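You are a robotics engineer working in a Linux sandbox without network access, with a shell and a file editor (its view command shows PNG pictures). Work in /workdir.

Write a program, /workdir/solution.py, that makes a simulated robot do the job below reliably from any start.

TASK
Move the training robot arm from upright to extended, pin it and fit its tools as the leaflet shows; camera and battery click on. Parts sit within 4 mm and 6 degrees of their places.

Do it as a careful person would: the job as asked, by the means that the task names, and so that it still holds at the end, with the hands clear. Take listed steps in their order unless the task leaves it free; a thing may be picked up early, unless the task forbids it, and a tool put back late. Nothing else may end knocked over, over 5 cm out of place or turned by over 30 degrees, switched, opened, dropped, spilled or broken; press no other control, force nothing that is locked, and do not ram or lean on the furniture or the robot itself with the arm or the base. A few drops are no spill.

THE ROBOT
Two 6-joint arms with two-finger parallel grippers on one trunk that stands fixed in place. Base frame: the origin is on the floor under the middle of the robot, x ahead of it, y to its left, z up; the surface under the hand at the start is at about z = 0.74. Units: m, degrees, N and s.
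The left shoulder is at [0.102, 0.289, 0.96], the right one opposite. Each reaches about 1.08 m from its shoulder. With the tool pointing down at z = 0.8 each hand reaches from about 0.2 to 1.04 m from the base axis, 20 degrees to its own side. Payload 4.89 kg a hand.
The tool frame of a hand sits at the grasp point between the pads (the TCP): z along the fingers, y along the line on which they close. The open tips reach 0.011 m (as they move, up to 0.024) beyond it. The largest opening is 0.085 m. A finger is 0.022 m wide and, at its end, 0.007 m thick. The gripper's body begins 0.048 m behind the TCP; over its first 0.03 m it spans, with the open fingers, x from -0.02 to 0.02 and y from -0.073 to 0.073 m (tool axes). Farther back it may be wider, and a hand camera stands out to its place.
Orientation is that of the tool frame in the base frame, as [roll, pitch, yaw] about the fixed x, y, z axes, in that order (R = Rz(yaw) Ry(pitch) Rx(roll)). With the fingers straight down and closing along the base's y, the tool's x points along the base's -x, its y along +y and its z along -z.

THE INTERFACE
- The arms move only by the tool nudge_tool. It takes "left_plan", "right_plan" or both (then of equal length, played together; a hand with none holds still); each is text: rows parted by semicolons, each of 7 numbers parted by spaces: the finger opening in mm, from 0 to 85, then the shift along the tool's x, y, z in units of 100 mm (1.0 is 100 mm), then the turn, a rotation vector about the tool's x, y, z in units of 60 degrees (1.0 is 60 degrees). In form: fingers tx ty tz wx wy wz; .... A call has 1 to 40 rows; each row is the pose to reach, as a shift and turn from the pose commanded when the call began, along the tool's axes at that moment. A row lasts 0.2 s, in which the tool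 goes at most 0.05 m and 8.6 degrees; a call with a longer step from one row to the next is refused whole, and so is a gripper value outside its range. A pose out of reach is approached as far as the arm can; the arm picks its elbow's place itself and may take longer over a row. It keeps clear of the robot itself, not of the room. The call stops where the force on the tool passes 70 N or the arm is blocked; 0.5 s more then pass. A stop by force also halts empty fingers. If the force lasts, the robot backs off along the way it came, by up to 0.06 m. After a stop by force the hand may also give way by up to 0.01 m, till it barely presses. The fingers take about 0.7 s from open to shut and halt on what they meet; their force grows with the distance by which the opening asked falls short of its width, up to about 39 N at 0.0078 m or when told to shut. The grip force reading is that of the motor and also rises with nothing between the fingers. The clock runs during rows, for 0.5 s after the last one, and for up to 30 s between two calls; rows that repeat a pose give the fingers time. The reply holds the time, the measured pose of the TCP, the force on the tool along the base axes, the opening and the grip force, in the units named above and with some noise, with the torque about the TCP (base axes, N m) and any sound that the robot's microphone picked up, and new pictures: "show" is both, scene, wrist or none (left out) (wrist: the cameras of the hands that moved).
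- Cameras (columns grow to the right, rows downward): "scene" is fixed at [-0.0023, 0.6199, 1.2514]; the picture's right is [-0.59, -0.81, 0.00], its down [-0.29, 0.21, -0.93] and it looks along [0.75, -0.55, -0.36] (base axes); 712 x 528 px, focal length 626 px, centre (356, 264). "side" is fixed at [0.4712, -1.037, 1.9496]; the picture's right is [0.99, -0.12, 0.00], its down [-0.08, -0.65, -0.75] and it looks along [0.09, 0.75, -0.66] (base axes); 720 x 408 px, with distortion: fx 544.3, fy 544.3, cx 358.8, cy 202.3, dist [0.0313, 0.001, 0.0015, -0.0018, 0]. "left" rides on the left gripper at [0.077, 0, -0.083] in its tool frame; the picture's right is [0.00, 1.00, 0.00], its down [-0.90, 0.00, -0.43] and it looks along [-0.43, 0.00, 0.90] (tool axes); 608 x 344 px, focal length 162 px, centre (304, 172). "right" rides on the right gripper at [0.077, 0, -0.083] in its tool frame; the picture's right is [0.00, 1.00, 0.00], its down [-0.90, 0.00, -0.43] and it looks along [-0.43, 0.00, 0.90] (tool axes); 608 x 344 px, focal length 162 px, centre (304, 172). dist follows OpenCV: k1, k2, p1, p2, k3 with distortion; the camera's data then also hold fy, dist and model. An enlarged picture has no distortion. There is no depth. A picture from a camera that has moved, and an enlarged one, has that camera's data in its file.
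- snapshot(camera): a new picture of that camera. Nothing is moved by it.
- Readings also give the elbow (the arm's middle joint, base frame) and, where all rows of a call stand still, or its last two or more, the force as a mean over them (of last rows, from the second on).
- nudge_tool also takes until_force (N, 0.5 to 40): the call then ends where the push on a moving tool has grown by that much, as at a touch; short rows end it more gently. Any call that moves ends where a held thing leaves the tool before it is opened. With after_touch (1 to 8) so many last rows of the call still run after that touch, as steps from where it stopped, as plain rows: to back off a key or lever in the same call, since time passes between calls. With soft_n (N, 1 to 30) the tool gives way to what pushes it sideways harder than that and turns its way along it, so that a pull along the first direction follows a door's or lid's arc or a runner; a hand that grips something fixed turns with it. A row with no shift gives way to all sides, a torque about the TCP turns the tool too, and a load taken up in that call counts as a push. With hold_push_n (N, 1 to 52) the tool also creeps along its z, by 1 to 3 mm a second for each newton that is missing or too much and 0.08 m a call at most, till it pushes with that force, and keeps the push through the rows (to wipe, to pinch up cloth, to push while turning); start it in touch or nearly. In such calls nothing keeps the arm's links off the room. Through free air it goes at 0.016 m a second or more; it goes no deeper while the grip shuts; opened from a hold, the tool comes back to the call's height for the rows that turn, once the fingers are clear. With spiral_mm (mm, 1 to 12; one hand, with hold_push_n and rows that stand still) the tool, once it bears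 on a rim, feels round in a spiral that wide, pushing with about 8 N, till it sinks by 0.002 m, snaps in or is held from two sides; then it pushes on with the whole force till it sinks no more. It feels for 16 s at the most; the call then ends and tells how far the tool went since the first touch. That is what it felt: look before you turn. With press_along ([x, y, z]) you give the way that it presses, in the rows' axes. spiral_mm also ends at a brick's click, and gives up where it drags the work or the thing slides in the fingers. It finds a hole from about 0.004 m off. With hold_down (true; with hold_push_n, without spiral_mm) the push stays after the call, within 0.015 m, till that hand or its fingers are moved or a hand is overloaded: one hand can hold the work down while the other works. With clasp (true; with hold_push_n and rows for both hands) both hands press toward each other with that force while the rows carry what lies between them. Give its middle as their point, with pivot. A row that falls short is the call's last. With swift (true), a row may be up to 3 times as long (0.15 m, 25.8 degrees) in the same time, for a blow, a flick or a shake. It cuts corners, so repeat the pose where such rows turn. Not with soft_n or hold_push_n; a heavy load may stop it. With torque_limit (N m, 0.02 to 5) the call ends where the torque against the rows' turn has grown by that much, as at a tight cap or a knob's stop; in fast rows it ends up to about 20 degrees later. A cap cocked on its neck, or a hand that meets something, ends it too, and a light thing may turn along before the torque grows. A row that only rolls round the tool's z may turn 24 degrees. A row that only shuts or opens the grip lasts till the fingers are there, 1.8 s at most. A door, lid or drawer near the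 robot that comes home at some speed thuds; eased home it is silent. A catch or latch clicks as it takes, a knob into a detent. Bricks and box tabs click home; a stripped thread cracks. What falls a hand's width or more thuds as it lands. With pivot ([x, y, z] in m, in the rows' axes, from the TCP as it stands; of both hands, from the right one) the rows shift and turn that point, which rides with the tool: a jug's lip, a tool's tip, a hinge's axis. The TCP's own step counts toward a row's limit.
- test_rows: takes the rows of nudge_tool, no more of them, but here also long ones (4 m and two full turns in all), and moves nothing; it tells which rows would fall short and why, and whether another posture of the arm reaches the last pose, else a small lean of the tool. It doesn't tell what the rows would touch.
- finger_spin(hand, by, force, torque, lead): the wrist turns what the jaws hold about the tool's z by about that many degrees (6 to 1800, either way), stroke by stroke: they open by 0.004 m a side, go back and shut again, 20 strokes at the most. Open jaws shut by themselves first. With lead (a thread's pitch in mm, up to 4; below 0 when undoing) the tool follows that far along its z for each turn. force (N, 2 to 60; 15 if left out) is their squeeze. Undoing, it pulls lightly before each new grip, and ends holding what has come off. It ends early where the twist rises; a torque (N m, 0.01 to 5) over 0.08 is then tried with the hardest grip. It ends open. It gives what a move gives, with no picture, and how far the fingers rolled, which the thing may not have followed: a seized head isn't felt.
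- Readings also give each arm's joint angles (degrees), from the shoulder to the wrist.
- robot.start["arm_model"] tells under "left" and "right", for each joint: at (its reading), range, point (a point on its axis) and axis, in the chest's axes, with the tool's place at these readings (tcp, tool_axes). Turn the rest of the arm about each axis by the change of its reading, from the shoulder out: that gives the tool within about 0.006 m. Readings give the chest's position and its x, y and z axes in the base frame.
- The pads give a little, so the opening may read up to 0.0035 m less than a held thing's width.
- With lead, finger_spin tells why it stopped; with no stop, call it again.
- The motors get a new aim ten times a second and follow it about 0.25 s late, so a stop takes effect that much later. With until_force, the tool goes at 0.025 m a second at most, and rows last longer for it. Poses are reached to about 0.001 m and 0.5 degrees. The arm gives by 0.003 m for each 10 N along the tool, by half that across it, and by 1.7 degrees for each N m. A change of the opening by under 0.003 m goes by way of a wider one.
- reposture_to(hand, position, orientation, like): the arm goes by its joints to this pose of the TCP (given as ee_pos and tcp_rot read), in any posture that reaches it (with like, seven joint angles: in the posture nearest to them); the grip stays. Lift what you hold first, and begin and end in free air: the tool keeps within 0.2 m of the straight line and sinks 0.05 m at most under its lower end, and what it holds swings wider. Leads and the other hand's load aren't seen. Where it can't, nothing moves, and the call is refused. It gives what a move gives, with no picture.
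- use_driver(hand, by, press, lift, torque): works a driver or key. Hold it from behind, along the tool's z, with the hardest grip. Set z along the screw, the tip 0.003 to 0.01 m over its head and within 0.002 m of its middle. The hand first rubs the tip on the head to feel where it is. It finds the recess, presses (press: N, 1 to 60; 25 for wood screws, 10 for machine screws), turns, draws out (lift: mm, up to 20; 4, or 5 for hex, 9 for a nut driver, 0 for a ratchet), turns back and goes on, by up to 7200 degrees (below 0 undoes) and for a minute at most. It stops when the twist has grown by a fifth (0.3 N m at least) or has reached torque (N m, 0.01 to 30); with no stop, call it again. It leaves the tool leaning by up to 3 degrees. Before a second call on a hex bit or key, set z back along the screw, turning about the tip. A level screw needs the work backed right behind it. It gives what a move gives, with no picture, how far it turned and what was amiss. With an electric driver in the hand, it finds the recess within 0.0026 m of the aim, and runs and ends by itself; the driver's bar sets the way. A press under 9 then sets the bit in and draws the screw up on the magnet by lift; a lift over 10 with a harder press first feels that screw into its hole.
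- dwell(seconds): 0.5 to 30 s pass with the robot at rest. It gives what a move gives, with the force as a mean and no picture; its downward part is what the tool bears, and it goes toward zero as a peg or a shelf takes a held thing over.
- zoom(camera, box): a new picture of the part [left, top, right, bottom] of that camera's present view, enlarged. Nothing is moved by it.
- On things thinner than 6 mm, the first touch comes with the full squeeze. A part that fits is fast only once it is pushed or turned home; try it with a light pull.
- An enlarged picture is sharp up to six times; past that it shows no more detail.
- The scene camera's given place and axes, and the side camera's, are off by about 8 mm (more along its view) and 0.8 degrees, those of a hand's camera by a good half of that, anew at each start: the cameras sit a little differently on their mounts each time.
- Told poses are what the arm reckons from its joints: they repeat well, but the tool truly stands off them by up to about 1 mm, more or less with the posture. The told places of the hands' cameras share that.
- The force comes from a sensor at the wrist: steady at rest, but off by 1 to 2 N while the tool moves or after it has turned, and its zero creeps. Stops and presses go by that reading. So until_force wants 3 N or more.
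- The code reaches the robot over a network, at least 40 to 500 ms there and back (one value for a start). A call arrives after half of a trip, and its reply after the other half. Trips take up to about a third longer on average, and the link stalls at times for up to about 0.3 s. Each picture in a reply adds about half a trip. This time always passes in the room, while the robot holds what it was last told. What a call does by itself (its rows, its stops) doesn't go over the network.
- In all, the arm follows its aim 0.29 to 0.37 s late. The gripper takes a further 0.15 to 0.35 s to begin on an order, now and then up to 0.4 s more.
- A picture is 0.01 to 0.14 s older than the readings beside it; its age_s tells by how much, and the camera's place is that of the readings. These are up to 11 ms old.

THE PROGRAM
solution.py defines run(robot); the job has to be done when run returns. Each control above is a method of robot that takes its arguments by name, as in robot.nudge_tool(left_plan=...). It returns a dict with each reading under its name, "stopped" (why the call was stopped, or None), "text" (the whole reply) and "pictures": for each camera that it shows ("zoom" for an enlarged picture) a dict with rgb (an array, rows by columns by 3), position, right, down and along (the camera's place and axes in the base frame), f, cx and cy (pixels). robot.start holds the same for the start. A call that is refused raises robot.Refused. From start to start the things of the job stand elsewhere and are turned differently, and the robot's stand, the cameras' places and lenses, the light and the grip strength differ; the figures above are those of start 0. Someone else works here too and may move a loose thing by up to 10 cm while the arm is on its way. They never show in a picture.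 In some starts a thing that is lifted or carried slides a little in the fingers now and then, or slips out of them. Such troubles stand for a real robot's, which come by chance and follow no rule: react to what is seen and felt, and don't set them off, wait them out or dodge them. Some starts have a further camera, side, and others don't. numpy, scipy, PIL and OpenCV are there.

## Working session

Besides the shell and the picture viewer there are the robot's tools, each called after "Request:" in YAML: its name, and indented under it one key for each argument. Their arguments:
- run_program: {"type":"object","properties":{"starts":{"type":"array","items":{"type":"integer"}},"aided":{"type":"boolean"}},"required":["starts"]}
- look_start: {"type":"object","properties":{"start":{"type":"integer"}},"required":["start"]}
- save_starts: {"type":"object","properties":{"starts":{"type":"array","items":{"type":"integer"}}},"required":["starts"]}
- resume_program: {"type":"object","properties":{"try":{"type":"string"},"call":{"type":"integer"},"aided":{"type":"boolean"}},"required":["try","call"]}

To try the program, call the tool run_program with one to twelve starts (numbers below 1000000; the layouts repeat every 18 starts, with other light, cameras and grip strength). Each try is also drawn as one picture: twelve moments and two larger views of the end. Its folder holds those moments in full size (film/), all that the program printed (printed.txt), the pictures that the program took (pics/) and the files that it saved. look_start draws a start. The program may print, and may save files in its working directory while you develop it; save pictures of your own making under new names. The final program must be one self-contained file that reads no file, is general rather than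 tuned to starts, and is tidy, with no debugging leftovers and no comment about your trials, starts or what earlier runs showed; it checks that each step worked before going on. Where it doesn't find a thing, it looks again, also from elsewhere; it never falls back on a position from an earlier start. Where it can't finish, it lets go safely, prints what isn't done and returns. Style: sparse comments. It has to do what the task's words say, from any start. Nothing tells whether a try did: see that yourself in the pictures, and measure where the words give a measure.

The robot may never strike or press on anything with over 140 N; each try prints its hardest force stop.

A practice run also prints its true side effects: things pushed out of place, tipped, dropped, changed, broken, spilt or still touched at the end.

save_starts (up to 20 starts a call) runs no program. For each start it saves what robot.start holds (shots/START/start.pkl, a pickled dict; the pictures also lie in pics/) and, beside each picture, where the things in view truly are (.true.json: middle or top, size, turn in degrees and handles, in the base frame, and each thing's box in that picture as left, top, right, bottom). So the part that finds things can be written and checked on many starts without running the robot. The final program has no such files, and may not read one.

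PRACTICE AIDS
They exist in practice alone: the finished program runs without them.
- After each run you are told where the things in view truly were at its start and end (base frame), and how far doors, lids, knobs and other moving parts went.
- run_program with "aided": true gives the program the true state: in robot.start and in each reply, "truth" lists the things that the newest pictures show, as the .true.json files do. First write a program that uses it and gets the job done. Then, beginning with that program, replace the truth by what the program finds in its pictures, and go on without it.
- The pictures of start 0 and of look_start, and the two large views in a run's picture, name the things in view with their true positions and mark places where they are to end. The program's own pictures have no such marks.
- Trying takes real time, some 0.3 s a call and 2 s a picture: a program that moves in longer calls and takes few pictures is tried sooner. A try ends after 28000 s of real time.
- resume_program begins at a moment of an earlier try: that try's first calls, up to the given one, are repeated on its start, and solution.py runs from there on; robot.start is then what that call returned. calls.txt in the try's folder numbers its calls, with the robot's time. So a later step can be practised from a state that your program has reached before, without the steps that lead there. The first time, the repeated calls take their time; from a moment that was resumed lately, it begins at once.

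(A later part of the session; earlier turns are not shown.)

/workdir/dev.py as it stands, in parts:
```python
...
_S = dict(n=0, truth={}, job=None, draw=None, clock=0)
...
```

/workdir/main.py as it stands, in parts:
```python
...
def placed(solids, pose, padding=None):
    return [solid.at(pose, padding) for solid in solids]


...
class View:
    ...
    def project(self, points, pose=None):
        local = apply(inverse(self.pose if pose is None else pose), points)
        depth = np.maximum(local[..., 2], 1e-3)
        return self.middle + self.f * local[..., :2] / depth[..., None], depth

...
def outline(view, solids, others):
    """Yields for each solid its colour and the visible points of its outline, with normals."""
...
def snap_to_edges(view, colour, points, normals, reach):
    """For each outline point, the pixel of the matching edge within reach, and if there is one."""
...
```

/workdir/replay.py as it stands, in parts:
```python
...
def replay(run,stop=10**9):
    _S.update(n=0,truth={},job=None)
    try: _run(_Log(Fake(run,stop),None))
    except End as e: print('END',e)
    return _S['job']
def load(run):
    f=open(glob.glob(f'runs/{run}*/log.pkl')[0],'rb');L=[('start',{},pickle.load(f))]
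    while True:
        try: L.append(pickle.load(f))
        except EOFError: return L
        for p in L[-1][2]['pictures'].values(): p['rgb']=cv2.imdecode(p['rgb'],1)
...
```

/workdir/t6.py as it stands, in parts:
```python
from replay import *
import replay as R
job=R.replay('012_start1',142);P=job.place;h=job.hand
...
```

```bash
cd /workdir && cat src/e_job.py; cat dev.py
```

```text
# ---------------------------------------------------------------- the job

# The shut fingertips push a spot of each link round, from a little before it to past its stop.
Push = namedtuple('Push', 'spot offset tilts before past')
PUSHES = (Push((0, 30, 140), (0, 7, 0), (45, 25), 5, 7),
          Push((38, 30, 130), (0, 0, 4), (0, 0), 5, 9),
          Push((-12, 56, -8), (0, 7, 4), (0, 0), 11, 18))
UPRIGHT_VIEWS = ((-30, 58), (30, 58))
EXTENDED_VIEWS = ((40, 48), (0, 62), (-40, 48), (0, 25))
GOOD_FIT = 0.6


class Job:
    def __init__(self, robot):
        self.robot = robot
        self.hands = [Hand(robot, 'left'), Hand(robot, 'right')]
        self.hand = self.hands[0]
        self.room_eyes = {name: Eye() for name in robot.start['pictures']
                          if name not in ('left', 'right')}
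        self.place = None
        self.pins = [lock_pin() for _ in PIN_RACK]
        self.tools = [vision_camera(), nutrunner(), battery()]

    def steps(self):
        yield 'find the training arm', self.survey
        for joint, name in enumerate(JOINTS):
            yield f'turn the {name} to its stop', functools.partial(self.extend, joint)
        yield 'check the extended arm', self.check_arm
        for name, pin, hole in zip(JOINTS, self.pins, PIN_HOLES):
            yield f'pin the {name}', functools.partial(self.fit, pin, hole)
        for tool, seat in zip(self.tools, (CAMERA_SEAT, RING_SEAT, BATTERY_SEAT)):
            yield f'fit the {tool.name}', functools.partial(self.fit, tool, seat)
        yield 'take the hands away', self.park

    # ------------------------------------------------------------ getting about

    def travel(self, goal):
        hand = self.hand
        route = self.place.route(hand, goal)
        if not route:
            raise Trouble(f'the {hand.side} arm has no free way')
        across, down = route
        if down and lowest(carry_balls(goal, hand.balls())) < CROSSING_HEIGHT - 10:
            hand.move(hand.pose, *across)
            self.watch_loose_parts(goal)
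            across = []
        hand.move(*across, *down, goal)

    def park(self):
        bearing = 62 * np.sign(self.hand.arm.base[1])
        self.travel(self.hand.arm.pose_at((bearing, 390, 1150, 0, 0, bearing)))

    def change_hands(self):
        self.park()
        self.hand, = (hand for hand in self.hands if hand is not self.hand)
        self.measure_station(EXTENDED_VIEWS, 250)

    def look_at(self, point, yaw=0, slant=22, away=280, part=None):
        """Brings the hand's camera to a free place near the one asked for."""
        hand, place = self.hand, self.place
        obstacles, solids = place.obstacles(hand), place.solids(part, hand.part)
        yaw += rotation_vector(place.station)[2]
        changes = itertools.product((0, 15, -15, 40, -40, 90, -90, 150, -150), (0, -10, -22),
                                    (0, 50, 120))
        for change in sorted(changes, key=lambda c: norm(np.divide(c, (20, 10, 50)))):
            pose = hand.vantage(point, *np.add((yaw, slant, away), change))
            lens = (pose @ hand.lens)[:3, 3]
            if part and cast(lens, unit(point - lens)[None], solids)[1] < norm(point - lens):
                continue
            gaps, leeway = place.room(hand, obstacles, [pose], hand.balls())
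            if gaps.min() > 20 and leeway > 12 and place.route(hand, pose):
                return self.travel(pose)
        raise Trouble('there is no free place to look from')

    # ------------------------------------------------------------ the training arm

    def room_views(self):
        for name, eye in self.room_eyes.items():
            picture = self.robot.snapshot(camera=name)['pictures'][name]
            yield View(picture, eye).balanced(self.place.solids())

    def snapshot(self):
        return self.hand.snapshot().balanced(self.place.solids())

    def close_up(self, points, margin):
        return self.hand.close_up(points, margin).balanced(self.place.solids())

    def survey(self):
        views = [View(self.robot.start['pictures'][name], eye)
                 for name, eye in self.room_eyes.items()] + [h.first_view for h in self.hands]
        station = find_station(views)
        if station is None:
            raise Trouble("the training arm isn't in sight")
        place = self.place = Workplace(self.hands, station)
        place.parts = self.pins + self.tools
        for pin, seat in zip(self.pins, PIN_RACK):
            pin.seat, pin.pose = seat, station @ seat.pose
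        for view in views:
            view.balanced(place.solids())
        place.leaflet = placed(LEAFLET, find_leaflet(views, station), 15)
        middle = apply(station, (0, -20, 0))
        self.hand, nearer = sorted(self.hands, key=lambda hand: -hand.arm.reach(middle))
        self.park()
        self.hand = nearer
        views += self.measure_station(UPRIGHT_VIEWS, 310) + [self.snapshot()]
        for view in views[:len(self.room_eyes)]:
            fit_pose([Sighting(view, place.marks(), place.solids(marks=False))], place.station,
                     [0.01] * 6, place.station, (25, 12, 6, 3), view.eye)
        place.leaflet = placed(LEAFLET, find_leaflet(views, place.station), 15)

    def measure_station(self, directions, away):
        """Fits the station's pose and the mount of the hand's camera to views from all round."""
        hand, place, views = self.hand, self.place, []
        for yaw, slant in directions:
            marks = apply(place.station, [solid.pose[:3, 3] for solid in place.marks()])
            self.look_at((marks.min(0) + marks.max(0)) / 2, yaw, slant, away)
            views.append(self.close_up(marks, 45))
        for reaches in ((25, 15, 8), (5, 3, 1.5, 1)):
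            sightings = [Sighting(view, place.marks(), place.solids(marks=False)) for view in views]
            fit = fit_pose(sightings, place.station, (20, 20, 3, 0.1, 0.1, 4), place.station,
                           reaches, hand.eye)
            place.move_station(fit.pose)
        if fit.quality < GOOD_FIT:
            raise Trouble("the training arm doesn't look as expected")
        return views

    def read_joint(self, joint, views):
        place = self.place
        frames = link_frames(place.angles)
        frame = place.station @ frames[joint]
        rest = [[] if link == joint else solids for link, solids in enumerate(LINK_MARKS)]
        others = place.solids(marks=False) + placed(place.links(rest), place.station)
        fit = fit_pose([Sighting(view, LINK_MARKS[joint], others) for view in views], frame,
                       (1, 0.5, 0.5, 15, 0.1, 0.1), frame, (12, 6, 3, 1.5))
        if fit.quality < GOOD_FIT:
            raise Trouble(f"the {JOINTS[joint]} isn't where it was pushed")
        place.angles[joint] += rotation_vector(inverse(frame) @ fit.pose)[0]

    def push(self, joint):
        hand, place, push = self.hand, self.place, PUSHES[joint]

        def tool(lead):
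            frame = link_frames([*place.angles[:joint], lead])[joint]
            tilt = np.interp(lead, (0, EXTENDED[joint]), push.tilts)
            spot = apply(frame, push.spot) + push.offset
            return backed(place.station @ shift(spot) @ pointing(0, tilt), 20)

        leads = np.arange(place.angles[joint] - push.before, EXTENDED[joint] + push.past,
                          np.degrees(2 / norm(push.spot)))
        poses = [tool(lead) for lead in leads]
        last_stretch = max(np.searchsorted(leads, EXTENDED[joint] - push.before), 1)
        hand.set_fingers(0)
        self.travel(backed(poses[0], HOVER))
        if not hand.feel(poses[0], step=5):
            if not hand.feel(*poses[:last_stretch:2], force=12, step=5):
                hand.feel(*poses[last_stretch:], force=8)
            place.angles[joint] = leads[np.argmin([distance(hand.pose, pose) for pose in poses])]
        hand.move(backed(hand.pose, HOVER), step=20)
        hand.set_fingers(WIDE_OPEN)

    def extend(self, joint):
        place = self.place
        for _ in range(3):
            self.push(joint)
            frame = place.station @ link_frames(place.angles)[joint]
            ends = apply(frame, [(0, 0, 0), PUSHES[joint].spot])
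            self.look_at(ends.mean(0), 0, 55, 250)
            self.read_joint(joint, [self.close_up(ends, 45)])
            if abs(place.angles[joint] - EXTENDED[joint]) < 2.5:
                place.angles[joint] = EXTENDED[joint]
                return
        raise Trouble(f'the {JOINTS[joint]} stops at {place.angles[joint]:.0f} degrees')

    def check_arm(self):
        self.measure_station(EXTENDED_VIEWS, 250)
        self.look_at(apply(self.place.station, (-60, -190, 0)), slant=10, away=400)
        views = [self.snapshot(), *self.room_views()]
        for tool in self.tools:
            found = best_first([fit for view in views for fit in self.place.suspects(tool, view)], 0.4)
            tool.pose = found[0].pose if found else None

    # ------------------------------------------------------------ finding the parts

    def refine(self, part, views, pose, seat=None):
        if seat:
            frame, spread = shift(part.centre(pose) - pose[:3, 3]) @ pose, (0.15, 0.15, 4, 0.2, 0.2, 1)
        else:
            frame, spread = shift(part.centre(pose)), (8, 8, 0.1, 0.1, 0.1, 12)
        others = self.place.solids(part)
        return fit_pose([Sighting(view, part.solids, others) for view in views], pose, spread, frame)

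    def inspect(self, part):
        """Looks closely where the part is thought to be. Tells whether it is there."""
        mark = apply(part.pose, part.mark)
        self.look_at(mark, part=part, away=max(200, CROSSING_HEIGHT + 125 - mark[2]))
        view = self.close_up(apply(part.pose, part.points), 35)
        if part.seat:
            fits = [self.refine(part, [view], part.pose, part.seat)]
        else:
            fits = [self.refine(part, [view], rough.pose)
                    for rough in self.place.suspects(part, view, each=5)[:5]]
        fits = best_first(fits, GOOD_FIT)
        if fits:
            part.pose = fits[0].pose
        return bool(fits)

    def search_views(self):
        yield self.snapshot()
        yield from self.room_views()

    def find(self, part):
        if part.pose is not None and self.inspect(part):
            return
        part.pose = part.seat = None
        for view in self.search_views():
            for suspect in self.place.suspects(part, view)[:2]:
                part.pose = suspect.pose
                if self.inspect(part):
                    return
                part.pose = None
        part.fallen = True
        raise Trouble(f"the {part.name} wasn't found")

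    def watch_loose_parts(self, goal):
        """Before the hand goes down among the parts: has one of them been moved?"""
        near = [part for part in self.place.loose_parts()
                if part.pose is None or norm((part.pose - goal)[:2, 3]) < 260]
        view, moved = self.snapshot() if near else None, []
        for part in near:
            found = [fit for fit in self.place.suspects(part, view) if fit.quality > 0.5]
            if found and (part.pose is None
                          or min(part.offset(part.pose, fit.pose)[0] for fit in found) > 10):
                part.pose = found[0].pose
                moved += placed(part.solids, part.pose, part.padding)
        if moved:
            poses = between(self.hand.pose, backed(goal, -HOVER), 20)
            if self.place.room(self.hand, Obstacles(moved), poses, self.hand.balls())[0].min() < 30:
                raise Trouble('a part has been moved')

    # ------------------------------------------------------------ fitting the parts

    def pick(self, part, approach, width):
        hand, place = self.hand, self.place
        grip = inverse(part.pose) @ approach.pose
        clear = tip_reach(approach.opening) - apply(inverse(grip), part.points)[:, 2].min() + 6

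        def aim(tolerance):
            view = self.close_up(apply(part.pose, part.points), 15)
            fit = self.refine(part, [view], part.pose, part.seat)
            if fit.quality < GOOD_FIT or part.offset(part.pose, fit.pose)[0] > tolerance:
                raise Trouble(f'the {part.name} has been moved')
            return fit.pose

        self.travel(backed(approach.pose, HOVER))
        hand.set_fingers(approach.opening)
        hand.move(backed(approach.pose, min(clear, HOVER)), step=10)
        part.pose = aim(5)
        goal = part.pose @ grip
        if hand.feel(backed(goal, min(clear, HOVER)), goal, step=5):
            raise Trouble(f'the fingers met something beside the {part.name}')
        hand.settle(goal)
        aim(2.5)
        hand.set_fingers(0)
        if abs(hand.gap - width) > 3.5:
            hand.set_fingers(approach.opening)
            raise Trouble(f'the fingers missed the {part.name}')
        miss = (inverse(hand.pose) @ goal)[:3, 3] * (1, 0, 1)
        hand.part, hand.grasp = part, shift(miss) @ inverse(grip)
        way_out, part.seat = place.way_out(part.seat, 10), None
        if hand.feel(shift(way_out) @ hand.pose, force=15, step=5):
            raise Trouble(f'the {part.name} is stuck')

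    def measure_grasp(self):
        hand, part = self.hand, self.hand.part
        sighting = Sighting(self.close_up(apply(part.pose, part.points), 15), part.solids, self.place.solids(part))
        fit = fit_pose([sighting], part.pose, (0.5, 0.2, 0.5, 0.3, 0.7, 0.3), backed(hand.pose, -10))
        if fit.quality < GOOD_FIT:
            raise Trouble(f"the {part.name} can't be made out in the fingers")
        part.pose, hand.grasp = fit.pose, inverse(hand.pose) @ fit.pose

    def insert(self, seat):
        hand, place, part = self.hand, self.place, self.hand.part
        out = place.station[:3, :3] @ seat.out
        leave = place.leave(hand, place.obstacles(hand), part, seat, inverse(hand.grasp), hand.span())
        if leave.pose is None:
            raise Trouble(f"the {part.name} can't be fitted in this grip")
        seated = leave.pose @ hand.grasp
        self.travel(shift(place.way_out(seat, 20)) @ leave.pose)
        self.measure_grasp()
        home = seated @ inverse(hand.grasp)

        def way_left():
            return (hand.pose - home)[:3, 3] @ out

        hand.settle(shift(place.way_out(seat, 5)) @ home, step=5)
        hand.heard = ''
        hand.feel(shift(-8 * out) @ home, force=5 if part.name == 'nutrunner' else 14)
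        if part.clicks and way_left() < seat.entry - 1.5:
            hand.feel(shift(-16 * out) @ home, force=20, step=2)
        if way_left() > 2:
            hand.move(shift(place.way_out(seat, 20)) @ home, step=5)
            raise Trouble(f"the {part.name} doesn't go home")
        hand.part, part.seat, part.pose = None, seat, seated
        hand.set_fingers(leave.opening)
        hand.move(backed(hand.pose, HOVER), step=15)
        hand.set_fingers(WIDE_OPEN)
        fit = self.refine(part, [self.close_up(apply(part.pose, part.points), 15)], seated, seat)
        off, askew = part.offset(seated, fit.pose)
        if fit.quality < GOOD_FIT or off > 2.5 or askew > 4:
            raise Trouble(f"the {part.name} doesn't sit right")

    def fit(self, part, seat):
        for _ in range(5):
            try:
                if not self.hand.part:
                    if part.pose is not None:
                        ends = part.pose[:3, 3], (self.place.station @ seat.pose)[:3, 3]
                        far = {h: max(map(h.arm.reach, ends)) for h in self.hands}
                        if far[self.hand] > max(770, min(far.values())):
                            self.change_hands()
                    self.find(part)
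                    approach, width = self.place.take(self.hand, part, seat)
                    if not width:
                        raise Trouble(f'no grip on the {part.name}')
                    self.pick(part, approach, width)
                return self.insert(seat)
            except Trouble as trouble:
                print(f'Trying again: {trouble}.')
                if not self.hand.part:
                    self.hand.move(backed(self.hand.pose, HOVER), step=15)
                    self.hand.set_fingers(WIDE_OPEN)
        raise Trouble('too many attempts failed')


def run(robot):
    job = Job(robot)
    steps = list(job.steps())
    for done, (_, step) in enumerate(steps):
        try:
            step()
        except Trouble as trouble:
            print(f'Stopped: {trouble}. Not done:', '; '.join(name for name, _ in steps[done:]))
            return
    print('The arm is extended and pinned, and its tools are fitted.')


# ================= DEV WRAPPER =================
import pickle as _pk, time as _tm, traceback as _tb, os as _os, sys as _sys
np.set_printoptions(precision=1, suppress=True, linewidth=200)
_S = dict(n=0, truth={}, job=None, draw=None, clock=0)
_NAMES = {'vision camera': 'camera', 'model nutrunner': 'nutrunner', 'round battery': 'battery', 'lock pin': 'pin'}


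def _truth(r):
    T = r.get('truth') or []
    pins = [t for t in T if t['name'] == 'lock pin']
    for t in T:
        n = _NAMES.get(t['name'], t['name'])
        old = _S['truth'].get(n)
        job = _S['job']
        if old and n in ('camera', 'nutrunner', 'battery') and job and not (job.hand.part and job.hand.part.name == n):
            d = 1000 * (np.array(t['centre']) - old[0]['centre'])
            if norm(d) > 2.5: print(f"   [{_S['n']}] TRUTH {n} moved by", d, 'to', t['centre'], 'yaw', t.get('yaw'), 'tilt', t.get('tilt'), 'tcp', job.hand.pose[:3, 3])
        _S['truth'][n] = pins if n == 'pin' else [t]


class _Log:
    def __init__(s, robot, f):
        s._r, s._f, s.start, s.Refused = robot, f, robot.start, robot.Refused
        if f: _pk.dump(robot.start, f)
        _truth(robot.start)

    def __getattr__(s, name):
        def call(**kw):
            r = getattr(s._r, name)(**kw)
            _S['n'] += 1
            _S['clock'] = r.get('clock', _S['clock'])
            if s._f:
                q = dict(r)
                q['pictures'] = {k: dict(p, rgb=cv2.imencode('.png', np.asarray(p['rgb'], np.uint8))[1]) for k, p in r.get('pictures', {}).items()}
                _pk.dump((name, kw, q), s._f); s._f.flush()
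            _truth(r)
            job = _S['job']
            if name == 'nudge_tool' and job.hand.part and r.get('truth'):
                h = job.hand; P = shift(1000 * np.array(r[h.side + '_ee_pos'])); P[:3, :3] = Rotation.from_euler('xyz', r[h.side + '_tcp_rot'], degrees=True).as_matrix()
                if any(_NAMES.get(t['name']) == h.part.name for t in r['truth']):
                    c = h.part.centre(P @ h.grasp); t = min(_S['truth'][h.part.name], key=lambda t: norm(1000 * np.array(t['centre']) - c))
                    d = (1000 * np.array(t['centre']) - c) @ P[:3, :3]; dt = t['tilt'] - angle((P @ h.grasp)[:3, 2], Z)
                    if norm(d) > 2 or abs(dt) > 2.5: print(f"   [{_S['n']}] INHAND off", d, f'tilt {dt:.1f} gap', r[h.side + '_finger_gap'], r[h.side + '_finger_force'], 'tcp', P[:3, 3])
            if name not in ('zoom', 'snapshot'):
                x = [l[:200] for l in r['text'].split('\n') if not l.startswith(('left_', 'right_', 'chest', 'clock')) and 'joints allow' not in l and 'as much as was asked' not in l]
                if x: print(f"   [{_S['n']}] NOTE", x)
            return r
        return call


def _err(part, pose):
    T = _S['truth'].get(part.name)
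    if not T: return ''
    c = part.centre(pose)
    t = min(T, key=lambda t: norm(1000 * np.array(t['centre']) - c))
    return f"err {c - 1000 * np.array(t['centre'])} yaw {np.degrees(np.arctan2(pose[1, 0], pose[0, 0])):.1f}/{t.get('yaw')} tilt {angle(pose[:3, 2], Z):.1f}/{t.get('tilt')}"


_fit_pose = fit_pose


def fit_pose(sightings, pose, spread, frame, *a, **k):
    f = _fit_pose(sightings, pose, spread, frame, *a, **k)
    job = _S['job']
    who = _sys._getframe(1).f_code.co_name
    if who == 'refine': who = _sys._getframe(2).f_code.co_name
    part = next((p for p in job.place.parts if p.solids is sightings[0].solids), None)
    d = inverse(frame) @ f.pose @ inverse(pose) @ frame
    x = ''
    if part: x = f'{part.name} at {apply(inverse(job.place.station), part.centre(f.pose))} ' + _err(part, f.pose)
    elif who == 'measure_station':
        x = f'station {f.pose[:3, 3]} {rotation_vector(f.pose).round(2).tolist()} mount {job.hand.eye.mount.round(2).tolist()}'
    print(f"   [{_S['n']}] fit {who} q={f.quality:.2f} d={d[:3, 3]}{rotation_vector(d)} {x}")
    if _S['draw']: _S['draw'](sightings, f.pose, who)
    return f


def _trace(cls, name, show):
    old = getattr(cls, name)

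    def new(self, *a, **k):
        t = _tm.process_time()
        r = old(self, *a, **k)
        print(f"   [{_S['n']}] {name}", show(self, a, k, r), f'({_tm.process_time() - t:.1f}s)')
        return r
    setattr(cls, name, new)


def _ap(w, a):
    return f'cost {a.cost:.1f} open {a.opening} ' + ('' if a.pose is None else f"coords {_S['job'].hand.arm.coordinates(a.pose)}")


_trace(Workplace, 'take', lambda s, a, k, r: f'{a[0].side} {a[1].name} width {r[1]} ' + _ap(s, r[0]))
_trace(Hand, 'feel', lambda s, a, k, r: f'{k} hit={r} short {(s.pose - a[-1])[:3, 3]} F {s.force} gap {s.gap:.1f}')
_trace(Job, 'change_hands', lambda s, a, k, r: s.hand.side)
_trace(Job, 'read_joint', lambda s, a, k, r: f"{np.array(s.place.angles)} true {[_S['truth'].get(n, [{}])[0].get('now') for n in ('upper arm', 'forearm', 'wrist ring')]}")
_trace(Job, 'survey', lambda s, a, k, r: s.hand.side + ' ' + ' | '.join(f'{t.name} ' + ('None' if t.pose is None else f'{apply(inverse(s.place.station), t.centre())} ' + _err(t, t.pose)) for t in s.tools))
_steps, _init, _run = Job.steps, Job.__init__, run


def _steps2(self):
    for name, step in _steps(self):
        def f(name=name, step=step):
            print(f"== [{_S['n']}] t={_S['clock']} {name}")
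            step()
        yield name, f


def _init2(self, robot):
    _init(self, robot)
    _S['job'] = self


Job.steps, Job.__init__ = _steps2, _init2


class _Tee:
    def __init__(s): s.f, s.o = open('log.txt', 'w'), _sys.stdout
    def write(s, t):
        s.f.write(t); s.f.flush()
        if t.strip() and not t.startswith(('   [', '==')) and s.new: s.o.write(f"[{_S['n']}] {t.rstrip()}\n")
        s.new = t.endswith('\n')
    def flush(s): pass
    new = True


def run(robot):
    out, _sys.stdout = _sys.stdout, _Tee()
    try:
        _run(_Log(robot, open('log.pkl', 'wb')))
    except Exception:
        print(_tb.format_exc())
    print('   [] calls', _S['n'], 'clock', _S['clock'], 'cpu', round(_tm.process_time()))
    _sys.stdout = out
```

```bash
cd /workdir && ls runs | tail -12; cat replay.py resume.py ed.py mk.sh; cat runs/01[12]*/printed.txt | grep NOTE | sed 's/.*NOTE//' | sed 's/[0-9.-]\+/N/g' | sort | uniq -c | sort -rn | head -30
```

```text
004_start0
005_start0
006_start0
007_start0
008_start0
009_start0
010_start0
011_start0
012_start1
012_start2
012_start3
012_start4
"""replay.py RUN [from to]: replays a logged try offline; draws fits of calls from..to into pics/f_*.png"""
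import sys,pickle,glob,os
exec(compile(open('main.py').read()+open('dev.py').read(),'solution.py','exec'))
class End(BaseException): pass
class Fake:
    class Refused(Exception): pass
    def __init__(s,run,stop=10**9):
        s.f=open(glob.glob(f'runs/{run}*/log.pkl')[0],'rb');s.start=pickle.load(s.f);s.stop=stop
    def __getattr__(s,name):
        def call(**kw):
            if _S['n']>=s.stop: raise End('stop')
            try: n,k,r=pickle.load(s.f)
            except EOFError: raise End('eof')
            if n!=name or set(k)!=set(kw): raise End(f'diverged at {_S["n"]+1}: {n} {list(k)} vs {name} {list(kw)}')
            for p in r['pictures'].values(): p['rgb']=cv2.imdecode(p['rgb'],1)
            return r
        return call
def overlay(view,solids,others,k=2):
    I=cv2.resize(view.raw.astype(np.uint8),None,fx=k,fy=k,interpolation=cv2.INTER_CUBIC)
    for c,pts,n in outline(view,solids,others):
        for p in view.project(pts)[0]: cv2.circle(I,tuple(int(round(v)) for v in (p+.5)*k-.5),1,(255,0,255),-1)
    return I
def draw(sightings,pose,who):
    if lo<=_S['n']<=hi:
        for i,(v,s,o) in enumerate(sightings):
            cv2.imwrite(f'pics/f_{_S["n"]}_{i}.png',overlay(v,placed(s,pose),o)[...,::-1])
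def replay(run,stop=10**9):
    _S.update(n=0,truth={},job=None)
    try: _run(_Log(Fake(run,stop),None))
    except End as e: print('END',e)
    return _S['job']
def load(run):
    f=open(glob.glob(f'runs/{run}*/log.pkl')[0],'rb');L=[('start',{},pickle.load(f))]
    while True:
        try: L.append(pickle.load(f))
        except EOFError: return L
        for p in L[-1][2]['pictures'].values(): p['rgb']=cv2.imdecode(p['rgb'],1)
if __name__=='__main__':
    lo,hi=(int(sys.argv[2]),int(sys.argv[3])) if len(sys.argv)>3 else (10**9,10**9)
    for f in glob.glob('pics/f_*'): os.remove(f)
    _S['draw']=draw
    replay(sys.argv[1],hi)


class _Resume:
    """replays a logged try up to call N, then goes live"""
    def __init__(s, robot, path, n):
        s.robot, s.n, s.f, s.Refused = robot, n, open(path, 'rb'), robot.Refused
        s.start = _pk.load(s.f)

    def __getattr__(s, name):
        def call(**kw):
            if _S['n'] >= s.n: return getattr(s.robot, name)(**kw)
            n, k, r = _pk.load(s.f)
            assert n == name, ('diverged', _S['n'])
            for p in r['pictures'].values(): p['rgb'] = cv2.imdecode(p['rgb'], 1)
            return r
        return call


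_run2 = run


def run(robot):
    _run2(_Resume(robot, '/workdir/runs/%s/log.pkl' % RESUME[0], RESUME[1]))
def sub(p,*pairs):
    s=open('/workdir/'+p).read()
    for a,b in zip(pairs[::2],pairs[1::2]):
        assert s.count(a)==1,(s.count(a),a)
        s=s.replace(a,b)
    open('/workdir/'+p,'w').write(s)
def cut(p,a,b,new):
    s=open('/workdir/'+p).read();i=s.index(a);j=s.index(b,i) if b else len(s)
    open('/workdir/'+p,'w').write(s[:i]+new+s[j:])
cd /workdir; cat src/*.py > main.py; cat main.py dev.py > solution.py; python3 -m py_compile solution.py
      5  ['heard: snap']
      1  ['heard: thud', 'stopped in row N (right hand): the held thing left the tool; the commanded pose is now the measured one']
```

View /workdir/start0/pics/000_scene.png

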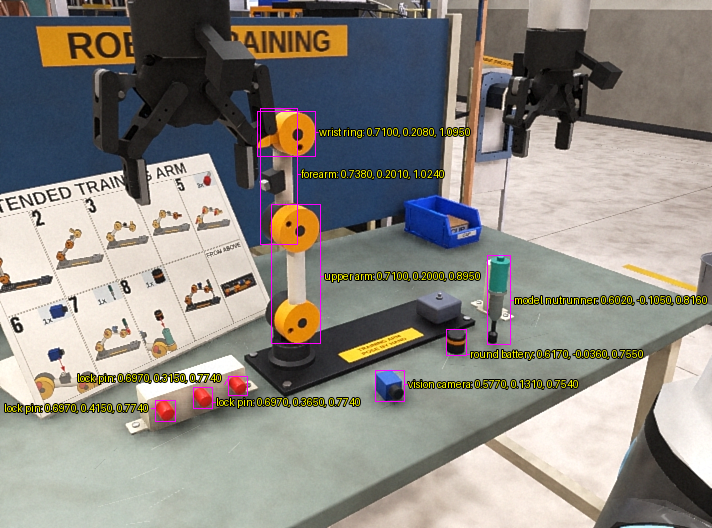

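```bash
cd /workdir && cat > t7.py <<'EOF'
import sys,re,collections
from replay import *
C=collections.Counter()
for run in ['011_start0','012_start1','012_start2','012_start3','012_start4']:
    L=load(run)
    for n,k,r in L[1:]:
        if n=='nudge_tool':
            if r['stopped']: C['STOP '+re.sub(r'[0-9.\-]+','N',str(r['stopped']))]+=1
            for l in r['text'].split('\n'):
                if not l.startswith(('left_','right_','chest','clock')): C[re.sub(r'[0-9.\-]+','N',l)[:400]]+=1
    print([k for k in r.keys()])
for k,v in C.most_common(): print(v,k)
EOF
python3 t7.py
```

```text
['stopped', 'text', 'clock', 'left_ee_pos', 'left_tcp_rot', 'left_ft_force', 'left_mean force', 'left_torque', 'left_finger_gap', 'left_finger_force', 'left_joint angles', 'left_elbow', 'right_ee_pos', 'right_tcp_rot', 'right_ft_force', 'right_mean force', 'right_torque', 'right_finger_gap', 'right_finger_force', 'right_joint angles', 'right_elbow', "right joints allow a turn about the tool's z of", 'chest position', 'chest axes', 'truth', 'pictures']
['stopped', 'text', 'clock', 'left_ee_pos', 'left_tcp_rot', 'left_ft_force', 'left_torque', 'left_finger_gap', 'left_finger_force', 'left_joint angles', 'left_elbow', 'right_ee_pos', 'right_tcp_rot', 'right_ft_force', 'right_torque', 'right_finger_gap', 'right_finger_force', 'right_joint angles', 'right_elbow', "left joints allow a turn about the tool's z of", 'chest position', 'chest axes', 'truth', 'pictures']
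['stopped', 'text', '2.37 times; it has an f, cx and cy of its own', 'truth', 'pictures']
['stopped', 'text', 'clock', 'left_ee_pos', 'left_tcp_rot', 'left_ft_force', 'left_mean force', 'left_torque', 'left_finger_gap', 'left_finger_force', 'left_joint angles', 'left_elbow', 'right_ee_pos', 'right_tcp_rot', 'right_ft_force', 'right_mean force', 'right_torque', 'right_finger_gap', 'right_finger_force', 'right_joint angles', 'right_elbow', "right joints allow a turn about the tool's z of", 'chest position', 'chest axes', 'truth', 'pictures']
['stopped', 'text', 'clock', 'left_ee_pos', 'left_tcp_rot', 'left_ft_force', 'left_torque', 'left_finger_gap', 'left_finger_force', 'left_joint angles', 'left_elbow', 'right_ee_pos', 'right_tcp_rot', 'right_ft_force', 'right_torque', 'right_finger_gap', 'right_finger_force', 'right_joint angles', 'right_elbow', "right joints allow a turn about the tool's z of", 'chest position', 'chest axes', 'truth', 'pictures']
494 right joints allow a turn about the tool's z of: [N, N]
231 left joints allow a turn about the tool's z of: [N, N]
32 STOP stopped in row N (right hand): the force on the tool changed by as much as was asked; the commanded pose now lies on the row's line, as far along as the tool got
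32 stopped in row N (right hand): the force on the tool changed by as much as was asked; the commanded pose now lies on the row's line, as far along as the tool got
15 STOP stopped in row N (left hand): the force on the tool changed by as much as was asked; the commanded pose now lies on the row's line, as far along as the tool got
15 stopped in row N (left hand): the force on the tool changed by as much as was asked; the commanded pose now lies on the row's line, as far along as the tool got
5 heard: snap
1 STOP stopped in row N (right hand): the held thing left the tool; the commanded pose is now the measured one
1 heard: thud
1 stopped in row N (right hand): the held thing left the tool; the commanded pose is now the measured one
```

```bash
cd /workdir && cat > t8.py <<'EOF'
"""collects all part fits of replays into fits.pkl (plain data)"""
import sys,io,contextlib
import replay
from replay import *
out=[]
def grab(sightings,pose,who):
    job=replay._S['job']
    part=next((p for p in job.place.parts if p.solids is sightings[0].solids),None)
    if not part: return
    v,s,o=sightings[0]
    row=[]
    for c,pts,n in outline(v,placed(s,pose),o):
        e,f=snap_to_edges(v,c,pts,n,1)
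        px,d=v.project(pts)
        m=np.sum((e-px)*n,1)
        ok=f&(np.abs(m/(0.3+0.1*v.f/d))<2)
        row.append(f'{c}:{len(pts)}/{f.sum()}/{ok.sum()}({np.median((m*d/v.f)[f]) if f.any() else 0:.1f})')
    out.append((replay._S['n'],who,part.name,' '.join(row)))
for run in sys.argv[2:]:
    out.clear()
    replay._S['draw']=grab
    with contextlib.redirect_stdout(io.StringIO()): replay.replay(run) if not callable(replay) else replay(run)
    for r in out:
        if r[2] in sys.argv[1]: print(run[-1],*r)
EOF
sed -i 's/^import replay$/import replay as R/; s/replay\._S/R._S/g; s/replay.replay(run) if not callable(replay) else replay(run)/replay(run)/' t8.py; python3 t8.py nutrunner,battery 012_start2 012_start3 011_start0; python3 - <<'EOF'
import pickle,numpy as np
for i in range(18):
    s=pickle.load(open(f'/workdir/shots/{i}/start.pkl','rb'))
    print(i,{k:(np.round(p['position'],2).tolist(),round(p['f'])) for k,p in s['pictures'].items() if k in('scene','side')},round(s['pictures']['left']['f']),np.shape(s['pictures']['left']['rgb']))
EOF
```

```text
2 157 inspect nutrunner teal:56/55/54(-0.1) teal:88/88/87(-0.1) steel:44/44/31(-0.2) steel:36/27/27(0.1) dark:29/28/28(-0.2)
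2 157 inspect nutrunner teal:55/54/52(-0.1) teal:88/88/86(-0.1) steel:43/43/31(-0.2) steel:36/27/27(0.0) dark:29/28/28(-0.2)
2 157 inspect nutrunner teal:55/55/54(-0.1) teal:88/88/85(-0.1) steel:44/43/34(-0.2) steel:36/26/26(0.1) dark:29/28/28(-0.2)
2 161 aim nutrunner teal:61/59/58(-0.0) teal:87/87/83(-0.1) steel:44/44/40(-0.0) steel:46/37/37(0.1) dark:42/41/40(-0.2)
2 166 aim nutrunner teal:67/66/46(-0.1) teal:78/58/50(-0.1) teal:18/17/15(-0.1) steel:44/43/37(-0.1) steel:53/47/47(-0.0) dark:37/37/37(-0.2)
2 170 measure_grasp nutrunner teal:56/49/27(0.2) teal:29/7/3(-0.0) teal:17/6/6(-0.2) steel:44/44/28(-0.2) steel:52/45/43(-0.0) dark:31/14/9(0.1)
2 172 measure_grasp nutrunner teal:55/48/29(0.2) teal:29/2/1(0.1) teal:18/3/0(-0.4) steel:44/44/27(-0.2) steel:52/45/42(-0.0) dark:32/19/11(-0.1)
2 174 measure_grasp nutrunner teal:56/48/29(0.2) teal:29/0/0(0.0) teal:18/3/3(-0.3) steel:43/43/29(-0.2) steel:52/49/46(-0.0) dark:33/19/13(-0.2)
2 176 measure_grasp nutrunner teal:56/48/32(0.2) teal:29/0/0(0.0) teal:18/0/0(0.0) steel:43/43/32(-0.1) steel:52/44/41(-0.0) dark:32/16/10(-0.1)
2 178 measure_grasp nutrunner teal:55/45/28(0.2) teal:29/0/0(0.0) teal:18/1/0(-0.6) steel:43/43/33(-0.2) steel:53/45/40(-0.0) dark:31/17/11(-0.3)
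3 152 inspect nutrunner teal:58/51/50(-0.1) teal:87/81/75(-0.1) steel:44/43/35(-0.1) steel:39/33/31(-0.0) dark:33/33/27(-0.3)
3 152 inspect nutrunner teal:58/50/49(-0.1) teal:87/79/76(-0.1) steel:44/43/31(-0.1) steel:39/34/32(0.0) dark:32/32/29(-0.3)
3 152 inspect nutrunner teal:57/51/49(-0.1) teal:87/83/77(-0.2) steel:42/42/32(-0.1) steel:39/35/33(0.0) dark:32/32/30(-0.3)
3 156 aim nutrunner teal:61/39/31(-0.2) teal:87/68/60(-0.2) steel:44/44/33(-0.1) steel:47/46/43(-0.0) dark:44/44/39(-0.3)
3 161 aim nutrunner teal:67/35/19(0.1) teal:87/46/41(-0.1) teal:8/5/4(-0.2) steel:44/44/37(-0.2) steel:52/49/48(-0.0) dark:39/39/32(-0.3)
3 165 measure_grasp nutrunner teal:56/44/32(-0.0) teal:38/0/0(0.0) teal:7/0/0(0.0) steel:44/43/39(-0.1) steel:52/51/50(-0.1) dark:34/26/25(-0.2)
3 174 insert nutrunner teal:57/26/11(-0.3) teal:86/79/75(-0.1) steel:68/64/42(-0.2) dark:40/39/39(-0.2)
3 176 inspect battery dark:55/49/48(-0.2) orange:50/45/45(-0.0) dark:116/116/113(-0.2)
3 182 aim battery dark:45/30/27(-0.2) orange:43/35/35(-0.1) dark:116/116/111(-0.2)
3 187 aim battery dark:48/27/27(-0.2) orange:46/40/40(-0.2) dark:119/119/111(-0.2)
3 191 measure_grasp battery dark:35/35/34(-0.0) orange:41/33/30(-0.0) dark:74/74/73(-0.1)
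3 202 insert battery dark:35/34/31(-0.0) orange:28/18/18(0.0) dark:39/39/37(-0.1)
0 {'scene': ([-0.0, 0.62, 1.25], 626), 'side': ([0.47, -1.04, 1.95], 544)} 162 (344, 608, 3)
1 {'scene': ([0.07, 0.97, 1.3], 725), 'side': ([0.94, 1.49, 1.96], 544)} 162 (344, 608, 3)
2 {'scene': ([0.1, 0.74, 1.25], 725), 'side': ([0.77, 0.34, 1.65], 386)} 162 (344, 608, 3)
3 {'scene': ([-0.01, 0.84, 1.23], 725), 'side': ([-0.11, -0.71, 1.43], 508)} 162 (344, 608, 3)
4 {'scene': ([0.68, 0.57, 1.21], 717), 'side': ([0.62, 0.65, 1.8], 544)} 162 (344, 608, 3)
5 {'scene': ([0.3, 1.02, 1.3], 725), 'side': ([0.94, 0.15, 1.73], 449)} 162 (344, 608, 3)
6 {'scene': ([-0.07, 1.09, 1.3], 725), 'side': ([0.02, 1.73, 2.25], 544)} 162 (344, 608, 3)
7 {'scene': ([0.12, 0.87, 1.15], 725), 'side': ([1.05, 0.49, 1.9], 536)} 162 (344, 608, 3)
8 {'scene': ([0.1, 0.86, 1.13], 725), 'side': ([1.02, -0.74, 1.63], 544)} 162 (344, 608, 3)
9 {'scene': ([-0.07, 0.79, 1.1], 725), 'side': ([-0.02, 1.43, 1.77], 544)} 162 (344, 608, 3)
10 {'scene': ([0.13, 1.19, 1.32], 660), 'side': ([0.11, -0.07, 1.67], 459)} 162 (344, 608, 3)
11 {'scene': ([0.17, -0.66, 1.21], 725), 'side': ([1.09, -0.32, 1.63], 446)} 162 (344, 608, 3)
12 {'scene': ([0.24, 0.82, 1.18], 685), 'side': ([0.3, -0.4, 1.65], 389)} 162 (344, 608, 3)
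13 {'scene': ([-0.0, -0.59, 1.31], 725), 'side': ([0.44, 0.73, 1.53], 490)} 162 (344, 608, 3)
14 {'scene': ([0.1, 1.07, 1.26], 614), 'side': ([-0.07, 1.58, 1.87], 544)} 162 (344, 608, 3)
15 {'scene': ([0.03, 0.98, 1.19], 725), 'side': ([1.06, 0.44, 1.48], 523)} 162 (344, 608, 3)
16 {'scene': ([0.27, 1.4, 1.15], 725), 'side': ([0.19, 1.52, 1.89], 544)} 162 (344, 608, 3)
17 {'scene': ([0.4, -0.54, 1.18], 688), 'side': ([0.43, -0.19, 1.68], 452)} 162 (344, 608, 3)
```

```bash
cd /workdir && python3 replay.py 012_start3 161 174 >/dev/null; python3 - <<'EOF'
import cv2,numpy as np
ims=[cv2.imread(f'/workdir/pics/f_{n}_0.png') for n in (161,165,174)]
print([i.shape for i in ims])
o=np.hstack([i[:,i.shape[1]//2-330:i.shape[1]//2+330] for i in ims])
cv2.imwrite('/workdir/pics/m.png',cv2.resize(o,None,fx=.7,fy=.7,interpolation=cv2.INTER_AREA))
EOF
```

```text
[(688, 1216, 3), (688, 1216, 3), (688, 1216, 3)]
```

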